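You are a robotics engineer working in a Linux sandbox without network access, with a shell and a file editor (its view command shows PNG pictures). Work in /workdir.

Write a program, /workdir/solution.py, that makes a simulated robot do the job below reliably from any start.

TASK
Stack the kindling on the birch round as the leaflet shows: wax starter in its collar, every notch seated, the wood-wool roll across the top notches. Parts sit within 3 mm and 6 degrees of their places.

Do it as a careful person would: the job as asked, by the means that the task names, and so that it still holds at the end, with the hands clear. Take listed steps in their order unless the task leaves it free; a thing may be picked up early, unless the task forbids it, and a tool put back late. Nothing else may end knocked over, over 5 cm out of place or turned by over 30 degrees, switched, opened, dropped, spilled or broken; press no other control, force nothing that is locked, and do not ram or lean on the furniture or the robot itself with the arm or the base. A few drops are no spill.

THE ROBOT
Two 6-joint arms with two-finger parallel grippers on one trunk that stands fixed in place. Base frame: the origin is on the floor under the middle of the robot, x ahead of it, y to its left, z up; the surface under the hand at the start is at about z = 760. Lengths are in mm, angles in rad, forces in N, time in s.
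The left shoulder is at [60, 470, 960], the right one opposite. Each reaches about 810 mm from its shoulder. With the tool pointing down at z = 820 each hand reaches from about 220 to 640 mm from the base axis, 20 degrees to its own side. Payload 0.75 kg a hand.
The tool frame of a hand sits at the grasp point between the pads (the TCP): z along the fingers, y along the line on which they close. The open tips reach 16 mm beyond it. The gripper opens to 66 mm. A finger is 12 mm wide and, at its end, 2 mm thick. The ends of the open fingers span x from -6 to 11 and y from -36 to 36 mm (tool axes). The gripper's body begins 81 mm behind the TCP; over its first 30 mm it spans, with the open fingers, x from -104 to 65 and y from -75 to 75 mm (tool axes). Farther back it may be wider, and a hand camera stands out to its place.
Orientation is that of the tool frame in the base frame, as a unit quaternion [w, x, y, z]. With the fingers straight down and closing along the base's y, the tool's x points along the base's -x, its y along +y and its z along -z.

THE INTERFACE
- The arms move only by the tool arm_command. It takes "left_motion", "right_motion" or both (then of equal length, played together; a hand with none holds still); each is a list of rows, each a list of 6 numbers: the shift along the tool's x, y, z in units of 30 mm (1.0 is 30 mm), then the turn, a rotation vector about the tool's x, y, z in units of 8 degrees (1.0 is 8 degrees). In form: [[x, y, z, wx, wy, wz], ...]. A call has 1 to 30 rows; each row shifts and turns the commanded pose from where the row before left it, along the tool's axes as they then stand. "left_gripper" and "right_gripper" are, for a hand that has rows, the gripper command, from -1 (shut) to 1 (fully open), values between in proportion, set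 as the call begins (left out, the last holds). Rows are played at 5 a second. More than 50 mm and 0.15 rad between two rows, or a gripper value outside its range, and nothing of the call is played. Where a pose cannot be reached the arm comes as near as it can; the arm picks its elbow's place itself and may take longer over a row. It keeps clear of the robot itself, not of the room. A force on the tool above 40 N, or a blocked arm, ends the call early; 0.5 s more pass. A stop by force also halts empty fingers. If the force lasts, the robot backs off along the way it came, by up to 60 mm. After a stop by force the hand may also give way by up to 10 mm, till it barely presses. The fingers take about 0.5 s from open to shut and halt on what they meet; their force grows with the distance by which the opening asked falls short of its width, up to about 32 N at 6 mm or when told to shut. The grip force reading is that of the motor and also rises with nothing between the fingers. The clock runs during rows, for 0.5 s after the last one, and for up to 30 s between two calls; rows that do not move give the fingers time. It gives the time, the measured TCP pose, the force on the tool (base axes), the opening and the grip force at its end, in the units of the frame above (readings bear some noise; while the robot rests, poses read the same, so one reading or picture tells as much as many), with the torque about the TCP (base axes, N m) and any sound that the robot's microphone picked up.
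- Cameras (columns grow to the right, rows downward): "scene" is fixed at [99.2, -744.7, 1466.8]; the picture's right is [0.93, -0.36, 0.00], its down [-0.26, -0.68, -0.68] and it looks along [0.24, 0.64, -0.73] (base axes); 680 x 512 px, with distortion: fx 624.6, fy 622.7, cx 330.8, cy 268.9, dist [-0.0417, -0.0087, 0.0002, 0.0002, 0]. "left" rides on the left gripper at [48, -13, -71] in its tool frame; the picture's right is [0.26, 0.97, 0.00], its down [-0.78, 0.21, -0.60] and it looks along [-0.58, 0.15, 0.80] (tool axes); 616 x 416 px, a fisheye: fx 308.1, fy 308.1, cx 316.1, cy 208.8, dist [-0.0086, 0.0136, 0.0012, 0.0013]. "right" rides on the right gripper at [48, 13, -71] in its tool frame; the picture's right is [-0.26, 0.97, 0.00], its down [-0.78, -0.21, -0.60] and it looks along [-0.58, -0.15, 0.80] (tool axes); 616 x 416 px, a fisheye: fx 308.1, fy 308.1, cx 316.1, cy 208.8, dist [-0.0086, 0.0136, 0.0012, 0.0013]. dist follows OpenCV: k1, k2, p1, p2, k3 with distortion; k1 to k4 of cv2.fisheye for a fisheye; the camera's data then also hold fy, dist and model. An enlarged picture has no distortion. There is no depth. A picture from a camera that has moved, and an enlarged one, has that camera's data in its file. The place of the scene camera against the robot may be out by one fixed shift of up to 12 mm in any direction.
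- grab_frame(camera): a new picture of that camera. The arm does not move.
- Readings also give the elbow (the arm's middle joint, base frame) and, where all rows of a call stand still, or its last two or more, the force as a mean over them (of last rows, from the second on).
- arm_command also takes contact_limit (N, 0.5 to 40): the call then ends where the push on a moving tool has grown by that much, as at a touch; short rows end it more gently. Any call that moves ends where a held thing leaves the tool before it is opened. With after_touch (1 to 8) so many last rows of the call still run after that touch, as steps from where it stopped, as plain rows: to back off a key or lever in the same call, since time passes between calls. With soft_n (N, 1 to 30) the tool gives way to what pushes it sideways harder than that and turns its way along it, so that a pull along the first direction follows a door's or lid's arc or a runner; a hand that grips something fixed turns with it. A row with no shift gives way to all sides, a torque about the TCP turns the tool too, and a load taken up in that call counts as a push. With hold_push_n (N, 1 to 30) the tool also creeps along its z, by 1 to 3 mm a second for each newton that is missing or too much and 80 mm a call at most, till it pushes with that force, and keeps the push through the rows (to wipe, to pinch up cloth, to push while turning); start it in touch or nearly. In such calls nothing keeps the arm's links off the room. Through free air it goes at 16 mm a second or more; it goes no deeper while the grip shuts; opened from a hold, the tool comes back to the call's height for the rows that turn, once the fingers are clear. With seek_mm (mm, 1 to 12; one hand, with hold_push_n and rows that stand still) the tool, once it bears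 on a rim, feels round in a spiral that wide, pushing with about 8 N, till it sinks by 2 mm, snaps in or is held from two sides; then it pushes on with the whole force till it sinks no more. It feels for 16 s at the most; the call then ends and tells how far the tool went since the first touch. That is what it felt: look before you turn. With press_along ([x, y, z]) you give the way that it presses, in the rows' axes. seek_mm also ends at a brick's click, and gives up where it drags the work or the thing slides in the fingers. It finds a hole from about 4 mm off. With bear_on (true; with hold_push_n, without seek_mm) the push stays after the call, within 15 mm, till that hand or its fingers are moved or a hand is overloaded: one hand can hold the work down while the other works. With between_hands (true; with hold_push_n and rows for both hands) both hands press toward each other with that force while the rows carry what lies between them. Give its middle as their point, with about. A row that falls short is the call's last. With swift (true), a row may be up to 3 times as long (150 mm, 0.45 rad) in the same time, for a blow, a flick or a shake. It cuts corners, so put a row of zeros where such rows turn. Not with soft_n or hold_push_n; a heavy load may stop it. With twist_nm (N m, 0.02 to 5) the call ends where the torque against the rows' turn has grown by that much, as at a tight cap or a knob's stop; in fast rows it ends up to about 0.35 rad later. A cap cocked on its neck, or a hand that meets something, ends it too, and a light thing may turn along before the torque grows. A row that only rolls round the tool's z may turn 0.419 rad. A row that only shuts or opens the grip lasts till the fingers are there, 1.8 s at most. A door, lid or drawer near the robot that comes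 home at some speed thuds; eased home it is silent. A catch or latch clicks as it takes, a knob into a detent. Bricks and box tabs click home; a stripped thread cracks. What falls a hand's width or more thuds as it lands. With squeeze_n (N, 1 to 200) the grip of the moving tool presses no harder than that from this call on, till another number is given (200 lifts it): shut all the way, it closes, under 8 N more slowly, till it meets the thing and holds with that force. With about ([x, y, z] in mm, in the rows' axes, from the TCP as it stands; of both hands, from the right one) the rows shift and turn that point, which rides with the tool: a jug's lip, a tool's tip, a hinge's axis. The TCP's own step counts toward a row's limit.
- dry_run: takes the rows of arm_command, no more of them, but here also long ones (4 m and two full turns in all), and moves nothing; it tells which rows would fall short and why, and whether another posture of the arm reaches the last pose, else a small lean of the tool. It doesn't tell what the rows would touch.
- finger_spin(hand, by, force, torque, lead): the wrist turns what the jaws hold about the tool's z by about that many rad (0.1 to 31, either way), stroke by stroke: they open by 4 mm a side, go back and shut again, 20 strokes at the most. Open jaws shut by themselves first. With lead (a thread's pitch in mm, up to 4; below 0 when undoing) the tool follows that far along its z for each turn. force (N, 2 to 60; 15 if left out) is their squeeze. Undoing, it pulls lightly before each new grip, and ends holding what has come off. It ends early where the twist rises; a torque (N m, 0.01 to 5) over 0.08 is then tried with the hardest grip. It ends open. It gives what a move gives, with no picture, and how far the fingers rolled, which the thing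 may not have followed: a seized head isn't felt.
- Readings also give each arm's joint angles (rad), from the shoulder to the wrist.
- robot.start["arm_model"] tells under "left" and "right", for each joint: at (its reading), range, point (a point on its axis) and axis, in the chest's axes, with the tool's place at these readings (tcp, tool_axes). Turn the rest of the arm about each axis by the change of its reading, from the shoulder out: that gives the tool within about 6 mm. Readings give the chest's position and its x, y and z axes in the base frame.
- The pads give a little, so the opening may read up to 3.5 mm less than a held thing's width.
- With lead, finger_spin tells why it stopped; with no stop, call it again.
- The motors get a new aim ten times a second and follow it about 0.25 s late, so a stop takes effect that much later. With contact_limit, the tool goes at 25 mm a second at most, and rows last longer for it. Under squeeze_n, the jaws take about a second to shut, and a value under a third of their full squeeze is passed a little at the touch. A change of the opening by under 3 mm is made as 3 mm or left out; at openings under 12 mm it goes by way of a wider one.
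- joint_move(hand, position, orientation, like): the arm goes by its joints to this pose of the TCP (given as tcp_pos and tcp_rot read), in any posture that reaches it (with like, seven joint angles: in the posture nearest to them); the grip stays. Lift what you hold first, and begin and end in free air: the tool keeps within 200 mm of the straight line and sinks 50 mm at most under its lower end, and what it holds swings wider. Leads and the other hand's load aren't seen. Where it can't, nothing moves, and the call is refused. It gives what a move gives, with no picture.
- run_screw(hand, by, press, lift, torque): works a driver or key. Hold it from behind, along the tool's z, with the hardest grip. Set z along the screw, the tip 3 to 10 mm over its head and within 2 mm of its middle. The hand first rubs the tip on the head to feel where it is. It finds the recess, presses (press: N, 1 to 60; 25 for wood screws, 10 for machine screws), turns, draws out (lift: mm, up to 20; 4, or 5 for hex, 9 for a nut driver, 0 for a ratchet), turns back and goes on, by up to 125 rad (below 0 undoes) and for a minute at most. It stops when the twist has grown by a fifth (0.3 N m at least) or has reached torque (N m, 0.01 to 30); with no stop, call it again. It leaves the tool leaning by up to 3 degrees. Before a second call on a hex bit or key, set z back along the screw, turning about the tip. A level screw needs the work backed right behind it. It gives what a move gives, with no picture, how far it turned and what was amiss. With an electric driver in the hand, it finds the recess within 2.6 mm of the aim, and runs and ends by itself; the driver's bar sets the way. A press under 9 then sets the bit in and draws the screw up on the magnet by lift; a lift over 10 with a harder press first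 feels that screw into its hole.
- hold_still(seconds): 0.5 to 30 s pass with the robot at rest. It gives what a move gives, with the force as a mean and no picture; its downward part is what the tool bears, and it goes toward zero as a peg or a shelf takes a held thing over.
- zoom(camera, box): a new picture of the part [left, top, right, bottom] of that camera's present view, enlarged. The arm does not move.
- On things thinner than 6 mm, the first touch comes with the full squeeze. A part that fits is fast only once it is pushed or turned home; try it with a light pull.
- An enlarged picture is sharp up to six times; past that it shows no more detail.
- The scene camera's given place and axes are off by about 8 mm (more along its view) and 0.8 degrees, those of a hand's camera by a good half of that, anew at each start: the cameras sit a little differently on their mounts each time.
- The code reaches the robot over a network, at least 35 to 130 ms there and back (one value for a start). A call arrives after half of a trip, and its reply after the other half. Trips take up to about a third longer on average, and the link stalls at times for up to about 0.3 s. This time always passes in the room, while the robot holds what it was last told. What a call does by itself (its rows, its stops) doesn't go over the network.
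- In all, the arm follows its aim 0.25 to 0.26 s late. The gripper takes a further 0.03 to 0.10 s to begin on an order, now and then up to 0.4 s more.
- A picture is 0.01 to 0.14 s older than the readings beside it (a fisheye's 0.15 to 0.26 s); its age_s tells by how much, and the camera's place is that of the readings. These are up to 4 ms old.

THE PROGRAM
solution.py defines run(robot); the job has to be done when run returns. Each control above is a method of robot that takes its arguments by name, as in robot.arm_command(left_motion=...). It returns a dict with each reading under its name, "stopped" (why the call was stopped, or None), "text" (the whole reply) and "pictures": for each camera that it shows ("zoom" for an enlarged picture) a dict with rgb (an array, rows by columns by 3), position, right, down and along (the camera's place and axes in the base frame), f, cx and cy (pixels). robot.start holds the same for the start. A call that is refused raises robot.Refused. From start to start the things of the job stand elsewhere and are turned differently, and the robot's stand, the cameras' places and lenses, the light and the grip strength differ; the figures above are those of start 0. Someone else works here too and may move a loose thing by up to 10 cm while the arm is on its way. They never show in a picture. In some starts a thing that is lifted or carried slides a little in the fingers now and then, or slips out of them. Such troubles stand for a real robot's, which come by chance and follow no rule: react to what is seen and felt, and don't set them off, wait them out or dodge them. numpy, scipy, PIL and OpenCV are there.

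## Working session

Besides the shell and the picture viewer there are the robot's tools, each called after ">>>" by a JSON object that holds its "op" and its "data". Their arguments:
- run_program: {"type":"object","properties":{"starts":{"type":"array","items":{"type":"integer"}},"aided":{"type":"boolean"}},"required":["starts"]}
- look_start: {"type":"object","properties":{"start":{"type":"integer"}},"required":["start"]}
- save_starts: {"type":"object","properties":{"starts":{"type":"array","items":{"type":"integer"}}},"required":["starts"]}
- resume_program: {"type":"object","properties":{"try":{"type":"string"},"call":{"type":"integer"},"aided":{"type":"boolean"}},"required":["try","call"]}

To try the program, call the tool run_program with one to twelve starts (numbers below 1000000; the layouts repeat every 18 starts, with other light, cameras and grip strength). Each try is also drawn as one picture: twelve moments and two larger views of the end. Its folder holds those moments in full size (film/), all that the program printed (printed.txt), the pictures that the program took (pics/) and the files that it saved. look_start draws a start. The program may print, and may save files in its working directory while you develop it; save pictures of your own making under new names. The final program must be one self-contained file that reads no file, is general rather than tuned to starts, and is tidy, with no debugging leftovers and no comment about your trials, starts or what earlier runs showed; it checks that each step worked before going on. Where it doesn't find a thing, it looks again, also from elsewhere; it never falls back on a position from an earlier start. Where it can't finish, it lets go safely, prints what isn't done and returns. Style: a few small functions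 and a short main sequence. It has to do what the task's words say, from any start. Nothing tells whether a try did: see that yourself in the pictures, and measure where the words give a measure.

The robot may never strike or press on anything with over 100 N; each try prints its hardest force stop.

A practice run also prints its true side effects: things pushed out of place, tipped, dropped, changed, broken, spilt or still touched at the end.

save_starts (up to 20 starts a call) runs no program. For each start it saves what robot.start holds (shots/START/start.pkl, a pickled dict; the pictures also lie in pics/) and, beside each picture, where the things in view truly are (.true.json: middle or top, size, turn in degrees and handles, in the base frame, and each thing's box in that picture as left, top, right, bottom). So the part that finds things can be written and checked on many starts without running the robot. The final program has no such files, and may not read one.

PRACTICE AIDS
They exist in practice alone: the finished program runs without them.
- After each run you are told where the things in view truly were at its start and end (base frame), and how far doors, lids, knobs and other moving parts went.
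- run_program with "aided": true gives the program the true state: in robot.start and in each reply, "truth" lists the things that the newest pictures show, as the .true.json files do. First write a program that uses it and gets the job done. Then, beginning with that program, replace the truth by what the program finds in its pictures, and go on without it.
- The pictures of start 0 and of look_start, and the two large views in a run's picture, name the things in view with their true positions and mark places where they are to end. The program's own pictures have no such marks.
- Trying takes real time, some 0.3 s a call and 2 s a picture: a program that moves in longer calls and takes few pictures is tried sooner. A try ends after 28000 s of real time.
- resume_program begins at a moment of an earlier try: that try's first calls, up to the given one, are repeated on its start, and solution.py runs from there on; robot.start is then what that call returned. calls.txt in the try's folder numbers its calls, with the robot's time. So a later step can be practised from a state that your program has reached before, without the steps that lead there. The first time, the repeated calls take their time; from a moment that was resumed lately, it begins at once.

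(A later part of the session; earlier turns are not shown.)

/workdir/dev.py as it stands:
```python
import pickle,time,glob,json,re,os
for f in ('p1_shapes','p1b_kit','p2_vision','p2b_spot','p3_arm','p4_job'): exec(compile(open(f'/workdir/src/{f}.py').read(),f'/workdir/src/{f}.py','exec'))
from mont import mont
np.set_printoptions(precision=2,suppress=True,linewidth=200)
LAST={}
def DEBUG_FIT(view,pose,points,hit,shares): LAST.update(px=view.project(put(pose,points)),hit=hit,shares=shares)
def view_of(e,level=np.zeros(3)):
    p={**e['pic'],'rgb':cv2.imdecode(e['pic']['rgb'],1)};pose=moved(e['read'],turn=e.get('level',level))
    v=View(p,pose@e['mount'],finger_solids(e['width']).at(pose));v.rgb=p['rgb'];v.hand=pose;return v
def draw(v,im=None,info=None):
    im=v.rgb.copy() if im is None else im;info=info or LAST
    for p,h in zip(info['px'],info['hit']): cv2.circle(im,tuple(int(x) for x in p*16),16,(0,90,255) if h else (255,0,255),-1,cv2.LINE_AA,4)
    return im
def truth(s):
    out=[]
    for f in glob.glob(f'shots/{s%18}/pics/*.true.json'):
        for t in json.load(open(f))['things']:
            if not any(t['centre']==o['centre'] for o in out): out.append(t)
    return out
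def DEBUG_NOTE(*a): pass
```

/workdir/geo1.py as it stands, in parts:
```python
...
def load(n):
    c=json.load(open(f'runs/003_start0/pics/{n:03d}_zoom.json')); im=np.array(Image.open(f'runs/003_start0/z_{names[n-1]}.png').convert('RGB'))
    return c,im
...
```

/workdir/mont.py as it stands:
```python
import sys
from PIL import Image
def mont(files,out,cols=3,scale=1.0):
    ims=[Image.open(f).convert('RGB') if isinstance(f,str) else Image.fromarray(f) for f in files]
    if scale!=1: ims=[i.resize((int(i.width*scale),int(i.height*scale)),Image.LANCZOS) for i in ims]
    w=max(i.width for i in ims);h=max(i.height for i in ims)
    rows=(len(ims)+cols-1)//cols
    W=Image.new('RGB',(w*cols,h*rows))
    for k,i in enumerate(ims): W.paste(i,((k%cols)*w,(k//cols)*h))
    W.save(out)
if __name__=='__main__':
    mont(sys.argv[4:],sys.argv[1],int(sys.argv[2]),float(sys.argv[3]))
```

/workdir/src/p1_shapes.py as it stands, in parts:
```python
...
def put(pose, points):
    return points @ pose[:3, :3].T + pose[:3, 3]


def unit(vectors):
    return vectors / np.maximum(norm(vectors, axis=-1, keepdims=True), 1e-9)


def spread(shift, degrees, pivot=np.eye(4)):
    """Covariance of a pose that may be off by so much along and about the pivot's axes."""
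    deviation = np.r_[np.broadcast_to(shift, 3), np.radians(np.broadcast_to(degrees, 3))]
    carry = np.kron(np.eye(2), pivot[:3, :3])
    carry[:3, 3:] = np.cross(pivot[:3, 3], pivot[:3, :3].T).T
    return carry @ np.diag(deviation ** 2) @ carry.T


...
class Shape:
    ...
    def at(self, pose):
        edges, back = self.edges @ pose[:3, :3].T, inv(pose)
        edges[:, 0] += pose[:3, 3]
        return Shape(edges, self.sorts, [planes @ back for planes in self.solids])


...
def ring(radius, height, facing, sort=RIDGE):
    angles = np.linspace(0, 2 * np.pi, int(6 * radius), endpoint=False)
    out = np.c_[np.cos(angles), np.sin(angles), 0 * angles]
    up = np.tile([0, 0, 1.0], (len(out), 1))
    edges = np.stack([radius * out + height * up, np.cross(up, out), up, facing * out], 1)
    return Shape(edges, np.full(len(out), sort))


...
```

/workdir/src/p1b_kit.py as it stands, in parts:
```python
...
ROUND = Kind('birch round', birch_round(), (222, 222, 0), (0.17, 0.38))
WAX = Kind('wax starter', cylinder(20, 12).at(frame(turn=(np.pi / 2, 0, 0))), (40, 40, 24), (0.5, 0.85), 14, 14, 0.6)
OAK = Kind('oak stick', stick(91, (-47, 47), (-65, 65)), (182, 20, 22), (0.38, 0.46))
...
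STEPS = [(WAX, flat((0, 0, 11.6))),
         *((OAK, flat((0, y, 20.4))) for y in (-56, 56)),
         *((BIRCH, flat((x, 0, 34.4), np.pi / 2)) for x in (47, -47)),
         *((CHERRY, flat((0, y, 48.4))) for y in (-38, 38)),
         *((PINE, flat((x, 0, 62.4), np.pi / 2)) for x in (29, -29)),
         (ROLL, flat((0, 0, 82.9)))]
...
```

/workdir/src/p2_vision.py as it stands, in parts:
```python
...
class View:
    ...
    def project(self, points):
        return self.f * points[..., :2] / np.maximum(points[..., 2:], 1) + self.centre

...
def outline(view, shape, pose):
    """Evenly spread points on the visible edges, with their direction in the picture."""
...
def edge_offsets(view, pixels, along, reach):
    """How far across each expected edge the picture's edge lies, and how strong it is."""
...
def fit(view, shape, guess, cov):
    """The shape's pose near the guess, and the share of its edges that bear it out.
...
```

View /workdir/pics/m1.png

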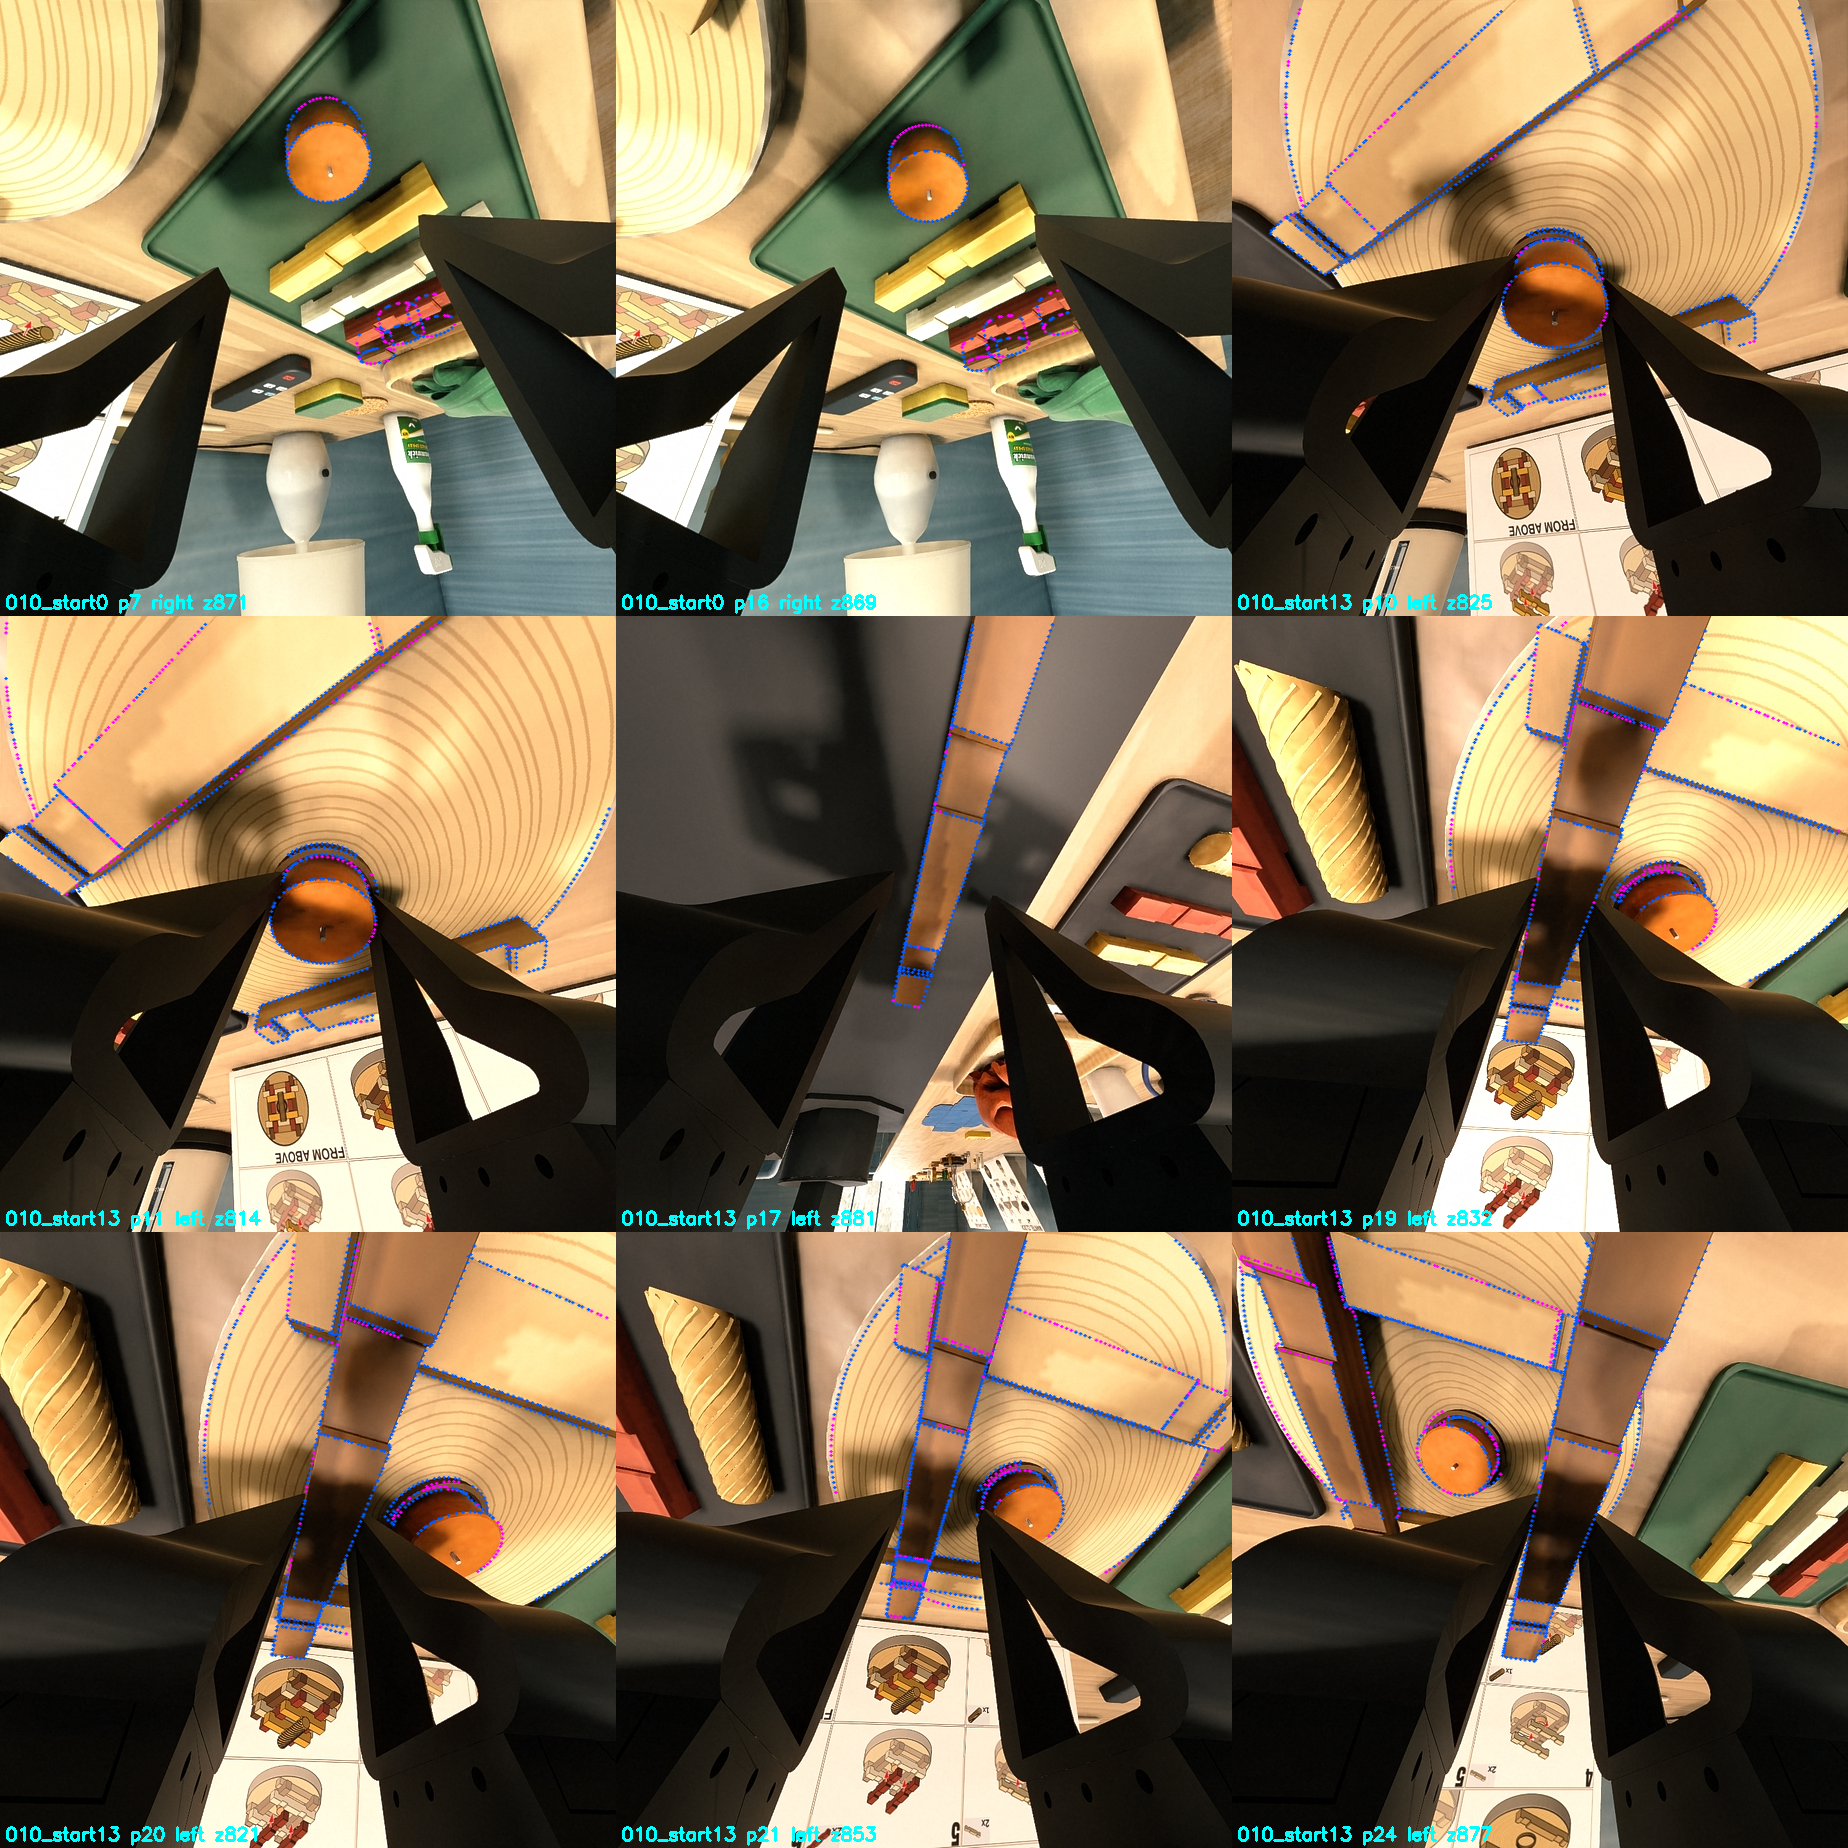

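```bash
cd /workdir && cat > t11.py <<'E'
from dev import *
from scipy.optimize import least_squares
L=pickle.load(open('runs/010_start13/log.pkl','rb'))
data=[]
for i in (12,18,19,20,21,24):
    e=L[i];v=view_of(e);base=e['fits'][1 if i not in(12,21) else 0]['pose']
    v.hidden+=WAX.shape.at(base@STEPS[0][1])
    if i>=18: v.hidden+=OAK.shape.at(e['fits'][0 if i!=21 else 1]['pose'])
    if i==24: v.hidden+=OAK.shape.at(base@STEPS[1][1])
    base,q=fit(v,ROUND.shape,base,spread(.5,.3));print(i,round(q,2),end=' ')
    v=view_of(e)
    if i>=18: v.hidden+=OAK.shape.at(e['fits'][0 if i!=21 else 1]['pose'])
    T=inv(v.camera)@base
    pts,al=outline(v,ring(19.9,23.2,1),T);px=v.project(put(T,pts));off,st=edge_offsets(v,px,al,2.5)
    n=al[:,::-1]*(-1,1);ok=st>.04
    data.append((v,T,unit(pts*(1,1,0))[ok],(px+off[:,None]*n)[ok],n[ok]))
def res(x): return np.concatenate([((v.project(put(T,d*x[2]+(x[0],x[1],x[3])))-p)*n).sum(1) for v,T,d,p,n in data])
o=least_squares(res,[0,0,20,23.4],loss='cauchy',f_scale=.5);print('\n',o.x,np.median(abs(o.fun)),np.sqrt(np.diag(inv(o.jac.T@o.jac)))*.3)
im=cv2.imdecode(L[19]['pic']['rgb'],1)[210:370,360:520];im2=cv2.imdecode(L[8]['pic']['rgb'],1)[170:330,240:400];im3=cv2.imdecode(L[11]['pic']['rgb'],1)[200:360,245:405]
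mont([im,im2,im3],'pics/m1.png',3,3.5)
E
python t11.py
```

```text
12 0.89 18 0.89 19 0.79 20 0.84 21 0.88 24 0.83 
 [ 0.17  0.05 19.83 22.84] 0.2035228532525073 [0.04 0.03 0.02 0.04]
```

View /workdir/pics/m1.png

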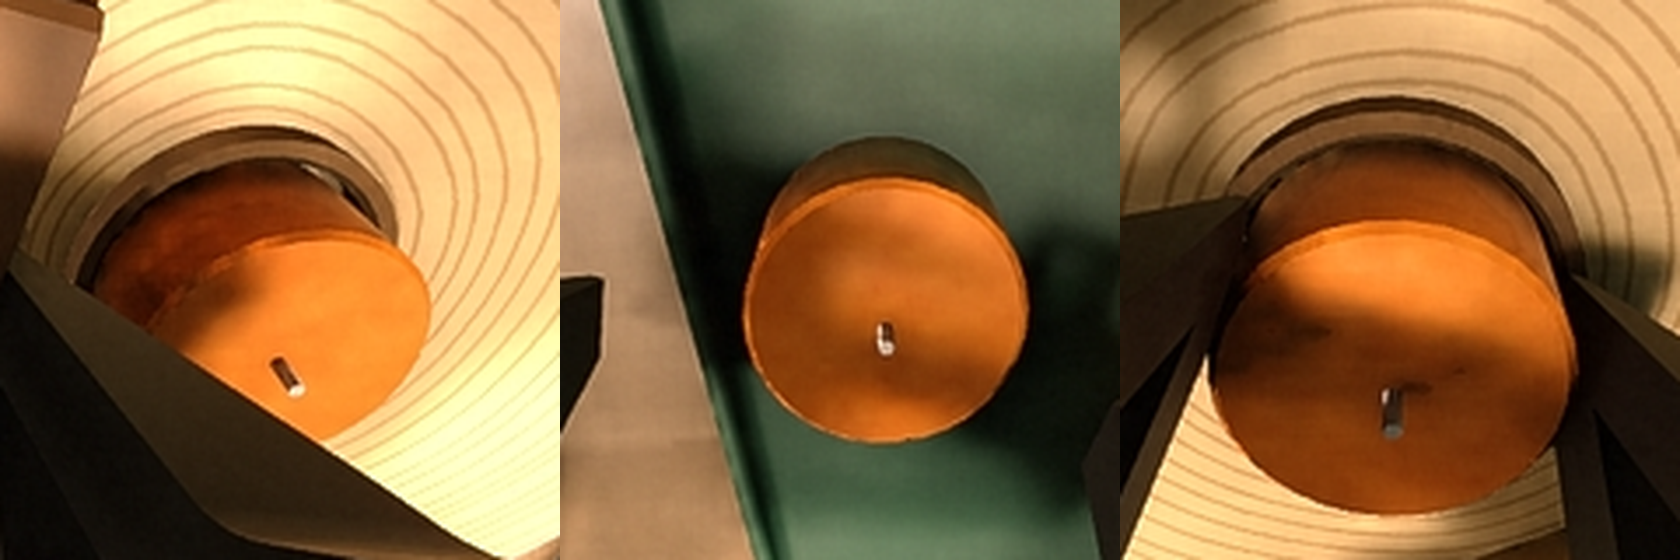

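```bash
cd /workdir && cat build.sh && cat src/p1_shapes.py src/p1b_kit.py src/p2_vision.py
```

```text
#!/bin/bash
cd /workdir/src
if [ "$1" = final ]; then cat p1_shapes.py p1b_kit.py p2_vision.py p2b_spot.py p3_arm.py p4_job.py | grep -v 'DEBUG_' > ../solution.py
else cat p1_shapes.py p1b_kit.py p2_vision.py p2b_spot.py p3_arm.py p4_job.py dbg.py $1 > ../solution.py; fi
cd .. && python -c "import solution" && wc -l solution.py
"""Stack the kindling on the birch round as the leaflet shows.

Things are found by fitting their edges in the hand cameras' pictures. The arm nearer the
round builds; what it cannot reach, the other arm lays ready on the robot's flat deck.
Lengths are in mm, angles in rad, and a pose is a 4 x 4 matrix.
"""
import itertools
from dataclasses import dataclass

import cv2
import numpy as np
from numpy.linalg import inv, norm
from scipy.spatial import ConvexHull, cKDTree
from scipy.spatial.transform import Rotation


# ---------------------------------------------------------------- poses

def frame(shift=(0, 0, 0), turn=(0, 0, 0)):
    pose = np.eye(4)
    pose[:3, :3], pose[:3, 3] = Rotation.from_rotvec(turn).as_matrix(), shift
    return pose


def flat(place=(0, 0, 0), yaw=0.0):
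    return frame(place, (0, 0, yaw))


def yaw_of(pose):
    return np.arctan2(pose[1, 0], pose[0, 0])


def twist(pose):
    return np.r_[pose[:3, 3], Rotation.from_matrix(pose[:3, :3]).as_rotvec()]


def gap(start, end):
    """The shift and turn, in base axes, that lead from one pose to another."""
    return np.r_[end[:3, 3] - start[:3, 3], twist(end @ inv(start))[3:]]


def moved(pose, shift=(0, 0, 0), turn=(0, 0, 0)):
    """The pose shifted along the base axes and turned about its own origin."""
    result = frame(turn=turn) @ pose
    result[:3, 3] = pose[:3, 3] + shift
    return result


def put(pose, points):
    return points @ pose[:3, :3].T + pose[:3, 3]


def unit(vectors):
    return vectors / np.maximum(norm(vectors, axis=-1, keepdims=True), 1e-9)


def spread(shift, degrees, pivot=np.eye(4)):
    """Covariance of a pose that may be off by so much along and about the pivot's axes."""
    deviation = np.r_[np.broadcast_to(shift, 3), np.radians(np.broadcast_to(degrees, 3))]
    carry = np.kron(np.eye(2), pivot[:3, :3])
    carry[:3, 3:] = np.cross(pivot[:3, 3], pivot[:3, :3].T).T
    return carry @ np.diag(deviation ** 2) @ carry.T


# ---------------------------------------------------------------- shapes

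RIDGE, CREASE, SMOOTH = range(3)


class Shape:
    """Edge samples (point, tangent, two face normals) and the convex solids that hide them."""

    def __init__(self, edges=np.zeros((0, 4, 3)), sorts=np.zeros(0, int), solids=()):
        self.edges, self.sorts, self.solids = edges, sorts, list(solids)

    def __add__(self, other):
        return Shape(np.r_[self.edges, other.edges], np.r_[self.sorts, other.sorts],
                     self.solids + other.solids)

    def at(self, pose):
        edges, back = self.edges @ pose[:3, :3].T, inv(pose)
        edges[:, 0] += pose[:3, 3]
        return Shape(edges, self.sorts, [planes @ back for planes in self.solids])


def line(start, end, normals, sort=RIDGE):
    run = np.subtract(end, start)
    count = int(norm(run)) + 1
    edges = np.array([[start, unit(run), *normals]] * count, float)
    edges[:, 0] += np.outer((np.arange(count) + 0.5) / count, run)
    return Shape(edges, np.full(count, sort))


def solid(corners):
    return Shape(solids=[np.unique(ConvexHull(list(corners)).equations.round(4), axis=0)])


def prism(profile, half, smooth=False):
    """The edges of a clockwise (x, z) profile, drawn out to both sides along y."""
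    corners, side = np.array([(x, 0, z) for x, z in profile], float), np.array([0, 1.0, 0])
    following = np.roll(corners, -1, 0)
    normals, shape = unit(np.cross(following - corners, side)), Shape()
    for a, b, normal, before in zip(corners, following, normals, np.roll(normals, 1, 0)):
        sort = SMOOTH if smooth else RIDGE if np.cross(before, normal)[1] > 0 else CREASE
        shape += line(a - half * side, a + half * side, (before, normal), sort)
        for end in (side, -side):
            shape += line(a + half * end, b + half * end, (normal, end))
    return shape


def cylinder(radius, half):
    """A cylinder along y."""
    angles = np.linspace(0, 2 * np.pi, 48, endpoint=False)
    profile = radius * np.c_[np.cos(angles), -np.sin(angles)]
    core = solid((x, y, z) for x, z in 0.97 * profile[::3] for y in (0.3 - half, half - 0.3))
    return prism(profile, half, smooth=True) + core


def ring(radius, height, facing, sort=RIDGE):
    angles = np.linspace(0, 2 * np.pi, int(6 * radius), endpoint=False)
    out = np.c_[np.cos(angles), np.sin(angles), 0 * angles]
    up = np.tile([0, 0, 1.0], (len(out), 1))
    edges = np.stack([radius * out + height * up, np.cross(up, out), up, facing * out], 1)
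    return Shape(edges, np.full(len(out), sort))


def stick(half, above, below, foot=11):
    """A stick along x, 20 wide and 22 high, with chamfered notches at the given places."""
    notch = [(-12.3, 11), (-10.8, 9.5), (-10.8, 7), (10.8, 7), (10.8, 9.5), (12.3, 11)]
    top, bottom = ([(-half, end)] + [(x + u, z) for x in places for u, z in notch] + [(half, end)]
                   for places, end in ((above, 11), (below, foot)))
    shape = prism(top + [(-x, -z) for x, z in bottom], 10)
    shape += solid(itertools.product((0.3 - half, half - 0.3), (-9.7, 9.7), (-6.1, 6.1)))
    for sign, face in ((1, top), (-1, bottom)):
        for (a, z), (b, _) in zip(face[::6], face[1::6]):
            shape += solid(itertools.product((a + 0.3, b - 0.3), (-9.7, 9.7), (0, sign * (z - 0.3))))
    return shape


def birch_round():
    """The round's top with its collar, and the two rails along y."""
    shape = ring(111, 0, 1) + ring(24.5, 5, 1) + ring(21, 5, -1)
    shape += ring(24.5, 0, 1, CREASE) + ring(21, 0, -1, CREASE)
    for x in (-65, 65):
        shape += stick(80, (-56, 56), (), foot=6.4).at(flat((x, 0, 6.4), np.pi / 2))
    return shape


def finger_edges(width):
    """The fingers' outline as the hand camera sees it, in the tool frame."""
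    corners = ((17.6, 21.9, -29), (8.4, 1.8, 16), (8.4, 0, 16), (-1.6, 0, 16), (-17.5, 4.5, -29))
    shape = Shape()
    for sign in (-1, 1):
        points = [(x, sign * (width / 2 + out), z) for x, out, z in corners]
            shape += line(a, b, ((0, 0, -1), (0, 0, 1)))
    return shape


def finger_solids(width):
    tip = [(x, out, 17) for x in (-2.3, 9.2) for out in (-0.5, 2.5)]
    root = [(x, out, -55) for x in (-28, 25) for out in (5, 36)]
    knuckle = list(itertools.product((-30, 26), (6, 45), (-42, -75)))
    return sum((solid((x, sign * (width / 2 + out), z) for x, out, z in corners)
                for sign in (-1, 1) for corners in (tip + root, knuckle)), Shape())


# ---------------------------------------------------------------- the kit

@dataclass(eq=False)
class Kind:
    name: str
    shape: Shape
    size: tuple
    tint: tuple             # log(red / green), log(green / blue)
    bite: float = 10        # the TCP above the part's middle when it is held
    squeeze: float = 200
    play: float = 1.0       # how well it has to be lined up with its seat


ROUND = Kind('birch round', birch_round(), (222, 222, 0), (0.17, 0.38))
WAX = Kind('wax starter', cylinder(20, 12).at(frame(turn=(np.pi / 2, 0, 0))), (40, 40, 24), (0.5, 0.85), 14, 14, 0.6)
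OAK = Kind('oak stick', stick(91, (-47, 47), (-65, 65)), (182, 20, 22), (0.38, 0.46))
BIRCH = Kind('birch stick', stick(82, (-38, 38), (-56, 56)), (164, 20, 22), (0.06, 0.19))
CHERRY = Kind('cherry stick', stick(73, (-29, 29), (-47, 47)), (146, 20, 22), (0.72, 0.33))
PINE = Kind('pine stick', stick(64, (0,), (-38, 38)), (128, 20, 22), (0.14, 0.66))
ROLL = Kind('wood-wool roll', cylinder(13, 45).at(flat(yaw=np.pi / 2)), (90, 26, 26), (0.22, 0.55), 8, 10)

# The leaflet's steps, each with its seat in the frame of the round's top.
STEPS = [(WAX, flat((0, 0, 11.6))),
         *((OAK, flat((0, y, 20.4))) for y in (-56, 56)),
         *((BIRCH, flat((x, 0, 34.4), np.pi / 2)) for x in (47, -47)),
         *((CHERRY, flat((0, y, 48.4))) for y in (-38, 38)),
         *((PINE, flat((x, 0, 62.4), np.pi / 2)) for x in (29, -29)),
         (ROLL, flat((0, 0, 82.9)))]

TABLE_TOP, TRAY_FLOOR, ROUND_TOP = 760, 765, 790.6
DECK = flat((120, 0, 833), np.pi / 2)


# ---------------------------------------------------------------- seeing

BINS = 12


def edge_distances(image):
    """For each of BINS edge directions, every pixel's distance to the nearest such edge."""
    tone = np.log(image + 20)
    gx, gy = cv2.Sobel(tone, -1, 1, 0) / 8, cv2.Sobel(tone, -1, 0, 1) / 8
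    channel = np.argmax(gx * gx + gy * gy, 2)[..., None]
    gx, gy = (np.take_along_axis(g, channel, 2)[..., 0] for g in (gx, gy))
    edge = cv2.Canny((gx * 2e4).astype(np.int16), (gy * 2e4).astype(np.int16), 300, 600, L2gradient=True)
    way = np.arctan2(gy, gx) * BINS / np.pi
    near = [(edge > 0) & (abs((way - k + BINS / 2) % BINS - BINS / 2) < 1) for k in range(BINS)]
    return np.array([cv2.distanceTransform(np.uint8(~mask), cv2.DIST_L2, 3) for mask in near])


def bin_of(along):
    return np.round(np.arctan2(along[:, 0], -along[:, 1]) * BINS / np.pi).astype(int) % BINS


class View:
    """An undistorted picture, the camera's pose, and what is known to block the sight."""

    def __init__(self, picture, camera, hidden=Shape()):
        self.image = cv2.GaussianBlur(picture['rgb'].astype(np.float32), (0, 0), 0.7)
        self.f, self.centre = picture['f'], np.array([picture['cx'], picture['cy']])
        self.size = np.array(self.image.shape[1::-1])
        self.camera, self.hidden = camera, hidden
        self.distances = edge_distances(self.image)

    def project(self, points):
        return self.f * points[..., :2] / np.maximum(points[..., 2:], 1) + self.centre

    def sample(self, pixels):
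        grid = pixels.reshape(len(pixels), -1, 2).astype(np.float32)
        colours = cv2.remap(self.image, grid, None, cv2.INTER_LINEAR, borderMode=cv2.BORDER_REPLICATE)
        return colours.reshape(*pixels.shape[:-1], 3)


def blocked(points, solids):
    """Which points, given in the camera's frame, lie behind one of the solids."""
    behind = np.zeros(len(points), bool)
    for planes in solids:
        rate = points @ planes[:, :3].T
        reach = -planes[:, 3] / np.where(abs(rate) < 1e-9, 1e-9, rate)
        behind |= np.where(rate < 0, reach, 0).max(1) < np.where(rate < 0, 1, reach).min(1).clip(max=1)
    return behind


def facing(shape):
    """Which edge samples, given in the camera's frame, show, and which are part of the contour."""
    fronts = ((shape.edges[:, 2:] * shape.edges[:, :1]).sum(2) < 0).sum(1)
    return np.choose(shape.sorts, [fronts > 0, fronts == 2, fronts == 1]), fronts == 1


def outline(view, shape, pose):
    """Evenly spread points on the visible edges, with their direction in the picture."""
    seen = shape.at(pose)
    points, (shows, contour) = seen.edges[:, 0], facing(seen)
    pixels = view.project(points)
    step = view.project(points + seen.edges[:, 1]) - pixels
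    length = norm(step, axis=1)
    inside = (points[:, 2] > 20) & (pixels > 6).all(1) & (pixels < view.size - 7).all(1)
    keep = np.flatnonzero(shows & inside & (length > 0.25))
    keep = keep[np.diff(np.cumsum(length[keep]) // 5, prepend=-1) > 0]
    keep = keep[~blocked(points[keep], seen.solids + view.hidden.at(inv(view.camera)).solids)]
    pixels, along, contour = pixels[keep], unit(step[keep]), contour[keep]
    a, b = cKDTree(pixels).query_pairs(4, output_type='ndarray').T
    apart = abs(((pixels[b] - pixels[a]) * along[a, ::-1] * (-1, 1)).sum(1))
    merge = (abs((along[a] * along[b]).sum(1)) > 0.95) & (apart > 0.4) & (apart < 2.5)
    clear = contour | ~np.isin(np.arange(len(keep)), np.r_[a[merge], b[merge]])
    return shape.edges[keep[clear], 0], along[clear]


def sensitivity(view, points, along, pose):
    """How far each edge point moves across its edge, in pixels, as the pose changes."""
    seen, across = put(pose, points), along[:, ::-1] * (-1, 1)
    pull = np.c_[across, -(across * seen[:, :2]).sum(1) / seen[:, 2]] * view.f / seen[:, 2:] @ pose[:3, :3]
    return np.c_[pull, np.cross(points, pull)]


def rough_fit(view, points, along, guess, cov):
    """Annealed random search for the pose near the guess whose edges lie closest to the picture's."""
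    rng = np.random.default_rng(0)
    some = rng.permutation(len(points))[:220]
    points, along, root = points[some], along[some], np.linalg.cholesky(cov)

    def rating(trials, blur):
        steps = trials @ root.T
        turns = guess[:3, :3] @ Rotation.from_rotvec(steps[:, 3:]).as_matrix()
        seen = points @ turns.transpose(0, 2, 1) + put(guess, steps[:, :3])[:, None]
        u, v = np.clip(view.project(seen) + 0.5, 0, view.size - 1).astype(int).transpose(2, 0, 1)
        closeness = 1 / (1 + (view.distances[bin_of(along), v, u] / blur) ** 2)
        return closeness.mean(1) - 0.002 * (trials ** 2).sum(1)

    slopes = sensitivity(view, points, along, guess) @ root
    stiffness, axes = np.linalg.eigh(slopes.T @ slopes / len(slopes))
    trials = 1.2 * rng.normal(size=(4800, 6))
    for blur, count in ((5, 120), (4, 100), (3, 60), (2.5, 40), (2, 25), (1.5, 12)):
        best = trials[np.argsort(-rating(trials, blur))[:count]]
        jitter = rng.normal(size=(1200, 6)) / np.sqrt(stiffness / (0.45 * blur) ** 2 + 4) @ axes.T
        trials = np.r_[best, best[np.arange(1200) % count] + jitter]
    return guess @ frame(*np.split(root @ trials[np.argmax(rating(trials, 1.5))], 2))


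def edge_offsets(view, pixels, along, reach):
    """How far across each expected edge the picture's edge lies, and how strong it is."""
    steps, across = np.arange(-6, 6.1, 0.5), along[:, ::-1] * (-1, 1)
    grid = (pixels[:, None, None] + steps[:, None, None] * across[:, None, None]
            + np.linspace(-3, 3, 5)[:, None] * along[:, None, None])
    strip = view.sample(grid).mean(2)
    slope = norm(strip[:, 2:] - strip[:, :-2], axis=2)
    a, b, c = slope[:, :-2], slope[:, 1:-1], slope[:, 2:]
    offset = steps[2:-2] + 0.25 * (a - c) / np.minimum(a - 2 * b + c, -1e-6)
    strength = np.where((b >= a) & (b > c), b / (norm(strip[:, 2:-2], axis=2) + 30), 0)
    best = np.arange(len(b)), np.argmax(strength / (strength + 0.08) * np.exp(-0.5 * (offset / reach) ** 2), 1)
    return offset[best].clip(-6, 6), strength[best]


def fit(view, shape, guess, cov):
    """The shape's pose near the guess, and the share of its edges that bear it out.

    The share is that of the worst-held degree of freedom, so that a stick does not pass
    on its long edges alone.
    """
    guess, prior = inv(view.camera) @ guess, inv(cov)
    pose = guess
    for stage in (None, (2.5, 2, 1.5), (1.2, 1, 1)):
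        points, along = outline(view, shape, pose)
        if len(points) < 20:
            return view.camera @ guess, 0.0
        if stage is None:
            pose = rough_fit(view, points, along, guess, cov)
            continue
        for reach in stage:
            offset, strength = edge_offsets(view, view.project(put(pose, points)), along, reach)
            slopes, step = sensitivity(view, points, along, pose), np.zeros(6)
            for _ in range(3):
                weight = 0.5 / (1 + (0.02 / (strength + 1e-6)) ** 2) / (1 + (2 * (offset - slopes @ step) / reach) ** 2)
                step = np.linalg.solve(slopes.T * weight @ slopes + prior,
                                       slopes.T @ (weight * offset) - prior @ twist(inv(guess) @ pose))
            pose = pose @ frame(step[:3], step[3:])
    hit = (strength > 0.012) & (abs(offset - slopes @ step) < 0.9)
    shares = np.linalg.eigvals(np.linalg.solve(slopes.T @ slopes + prior, slopes.T * hit @ slopes + prior))
    DEBUG_FIT(view, pose, points, hit, shares)
    return view.camera @ pose, min(hit.mean(), 1.5 * shares.real.min())
```

```bash
cd /workdir && cat src/p2b_spot.py src/p3_arm.py
```

```text
def likeness(colours, kind):
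    tone = np.log(colours + 8)
    miss = norm(tone[..., :2] - tone[..., 1:] - kind.tint, axis=-1) / (0.08 + 0.15 * norm(kind.tint))
    return np.exp(-0.5 * miss ** 2).astype(np.float32)


def colour_points(kind):
    """Points within the part's outline as seen from above, and points just around it."""
    if kind in (ROUND, WAX):
        return ring(12, 0, 1).edges[::6, 0, :2] * kind.size[0] / 32, ring(12, 0, 1).edges[::4, 0, :2] * kind.size[0] / 16
    x, y = kind.size[0] / 2, kind.size[1] / 2
    inside = itertools.product(np.linspace(5 - x, x - 5, 12), (-y / 2, y / 2))
    around = [*itertools.product(np.linspace(-x, x, 4), (-y - 14, y + 14)),
              *itertools.product((-x - 16, -x - 9, x + 9, x + 16), (-y / 2, y / 2))]
    return np.array(list(inside)), np.array(around)


def candidates(view, kind, height):
    """Likely poses of a thing whose middle is at this height, from its outline and colour in a top view."""
    cell, half, pad = 2.0, 130, 90
    top = height + kind.size[2] / 2 * (kind is not ROLL)
    ahead = view.camera[:3, 3] + view.camera[:3, 2] * (60, 60, 0)
    span = cell * np.arange(-half, half)
    ground = np.stack(np.meshgrid(ahead[0] + span, ahead[1] + span, [top]), -1).reshape(-1, 3)
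    seen = put(inv(view.camera), ground)
    pixels = view.project(seen)
    shows = (pixels > 1).all(1) & (pixels < view.size - 2).all(1)
    shows &= ~blocked(seen, view.hidden.at(inv(view.camera)).solids)
    image = view.sample(pixels.reshape(2 * half, 2 * half, 2))
    layers = np.r_[1 / (1 + (edge_distances(image) / 1.5) ** 2), [likeness(image, kind)]]
    layers = np.where(shows.reshape(image.shape[:2]), layers, np.float32(0.3))
    layers = np.pad(layers, ((0, 0), (pad, pad), (pad, pad)), constant_values=0.3)

    def mean(which, points):
        corners = np.round(points / cell).astype(int) + pad
        return sum(layers[k, v:v + 2 * half, u:u + 2 * half] for k, (u, v) in zip(which, corners)) / len(points)

    edges = kind.shape.edges[facing(kind.shape.at(frame((0, 0, -5000))))[0]]
    edges = edges[abs(edges[:, 1, 2]) < 0.5]
    edges = edges[::len(edges) // 90 + 1]
    yaws = np.radians([0] if kind is WAX else np.arange(-90, 90, 3))
    scores = []
    for yaw in yaws:
        turn = flat(yaw=yaw)[:2, :2].T
        inside, around = (mean(itertools.repeat(BINS), points @ turn) for points in colour_points(kind))
        scores.append(mean(bin_of(edges[:, 1, :2] @ turn), edges[:, 0, :2] @ turn) + 0.6 * inside - 0.3 * around)
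    score, which = np.max(scores, 0).ravel(), np.argmax(scores, 0).ravel()
    for _ in range(4):
        best = np.argmax(score)
        yield score[best], flat((*ground[best, :2], height), yaws[which[best]])
        score[norm(ground - ground[best], axis=1) < kind.size[0] / 4 + 10] = 0


# ---------------------------------------------------------------- the arms

DOWN = frame(turn=(0, np.pi, 0))
WIDE, NARROW = [50, 0, 566, 416], [100, 0, 516, 416]       # zoom boxes
WRIST, STRETCH = 200, 594                                  # wrist to TCP; shoulder to wrist at most
RUN_UP = np.array([16, -45, -30, 16, 16, 16]) / 1000       # per joint, more than its friction holds


class Mishap(Exception):
    """A step did not work out."""


def rows_along(poses):
    """Rows for arm_command that lead straight from pose to pose, never turning by way of the back."""
    path = [poses[0]]
    for pair in zip(poses, poses[1:]):
        a, b = (np.r_[p[:3, 3], Rotation.from_matrix((p @ DOWN)[:3, :3]).as_euler('ZYX')] for p in pair)
        count = int(max(norm(b[:3] - a[:3]) / 32, norm(b[3:] - a[3:]) / 0.13)) + 1
        for between in np.linspace(a, b, count + 1)[1:]:
            path.append(frame(between[:3], Rotation.from_euler('ZYX', between[3:]).as_rotvec()) @ DOWN)
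    units = np.repeat([30, np.radians(8)], 3)
    return [(twist(inv(a) @ b) / units).tolist() for a, b in zip(path, path[1:])]


class Arm:
    """One arm with its camera.

    Friction leaves each joint short of its command, so every move ends with the same short
    run-up; `aim` is where such a move comes to rest under the present command.
    """

    def __init__(self, robot, side):
        self.robot, self.side, self.model = robot, side, robot.start['arm_model'][side]
        self.chest = np.array(robot.start['chest position'])
        self.shoulder = self.chest + self.model['point'][1]
        self.level, self.tilt_doubt = np.zeros(3), 3.0      # how the hand truly leans against its readings
        self.mount = None
        self.note(robot.start)
        self.aim = self.reading

    def note(self, reply):
        turn = Rotation.from_quat(np.roll(reply[self.side + '_tcp_rot'], -1)).as_rotvec()
        self.reading = frame(reply[self.side + '_tcp_pos'], turn)
        self.joints, self.width = reply[self.side + '_joint angles'], reply[self.side + '_grip_width']

    @property
    def pose(self):
        return moved(self.reading, turn=self.level)

    def jacobian(self):
        link, columns = frame(self.chest), []
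        for angle, at, point, axis in zip(self.joints, *(np.array(self.model[key]) for key in ('at', 'point', 'axis'))):
            if axis.any():
                way = link[:3, :3] @ axis
                columns.append(np.r_[np.cross(way, self.reading[:3, 3] - put(link, point)), way])
                link = link @ frame(point, axis * (angle - at)) @ frame(-point)
        return np.array(columns).T

    def heading(self, pose):
        return np.arctan2(pose[1, 3] - self.shoulder[1], pose[0, 3] - self.shoulder[0])

    def overreach(self, pose):
        """How far the pose lies beyond the arm's reach, on the level."""
        x, y, z = put(pose, np.array([0, 0, -WRIST])) - self.shoulder
        return np.hypot(x, y) - np.sqrt(STRETCH ** 2 - z ** 2)

    def within_reach(self, pose):
        return moved(pose, -max(self.overreach(pose), 0) * unit((pose[:3, 3] - self.shoulder) * (1, 1, 0)))

    def command(self, aims, **options):
        rows = rows_along([self.aim, *aims])
        for first in range(0, len(rows), 30):
            reply = self.robot.arm_command(**{self.side + '_motion': rows[first:first + 30]}, **options)
            self.note(reply)
            DEBUG_MOVE(self, reply)
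            if reply['stopped']:
                self.aim = self.reading
                raise Mishap(f"the {self.side} arm stopped: {reply['stopped']}")
        self.aim = aims[-1]

    def grip(self, width, squeeze=200):
        self.command([self.aim] * 2, squeeze_n=squeeze, **{self.side + '_gripper': min(width / 33 - 1, 1.0)})

    def nudge(self, rise):
        """Straight up or down."""
        self.command([moved(self.aim, (0, 0, rise * share)) for share in (0.5, 0.8, 1)])

    def steer(self, goal):
        """A short move in free air."""
        aim, run_up = moved(goal, turn=-self.level), self.jacobian() @ RUN_UP
        trust = 0.6 if norm(gap(self.aim, aim)[:3]) < 5 else 1
        self.command([moved(aim, *np.split(share * run_up, 2)) for share in (1, 1, 0.55, 0.25, 0.08, 0)])
        self.aim = moved(aim, *np.split(trust * gap(aim, self.reading), 2))

    def travel(self, goal, height):
        """Up, across at no less than the given height, and down to the goal."""
        goal = self.within_reach(moved(goal, turn=-self.level))
        start, end = (self.within_reach(moved(p, (0, 0, max(height - p[2, 3], 0)))) for p in (self.aim, goal))
        self.command([start, start, end, goal, goal])

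    def look(self, box):
        picture = self.robot.zoom(camera=self.side, box=box)['pictures']['zoom']
        if self.mount is None:
            self.mount = self.find_mount(picture)
        DEBUG_LOOK(self, picture)
        return View(picture, self.pose @ self.mount, finger_solids(self.width).at(self.pose))

    def find_mount(self, picture):
        """Where the camera truly sits on the hand, from the fingers in its picture."""
        axes = Rotation.from_matrix(np.array([picture[key] for key in ('right', 'down', 'along')]).T)
        told = inv(self.reading) @ frame(picture['position'], axes.as_rotvec())
        hand, share = fit(View(picture, told), finger_edges(self.width), np.eye(4), spread(4, 0.5, frame(told[:3, 3])))
        if share < 0.6:
            raise Mishap(f'the {self.side} camera does not make out its fingers')
        return inv(hand) @ told

    def level_by(self, pose):
        """Learn the hand's lean from a thing seen to stand upright, and give that thing's righted pose."""
        turn = np.cross(pose[:3, 2], (0, 0, 1))
        self.level, self.tilt_doubt = self.level + turn, 1.2
        pivot = self.reading[:3, 3]
        return frame(pivot, turn) @ frame(-pivot) @ pose
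```

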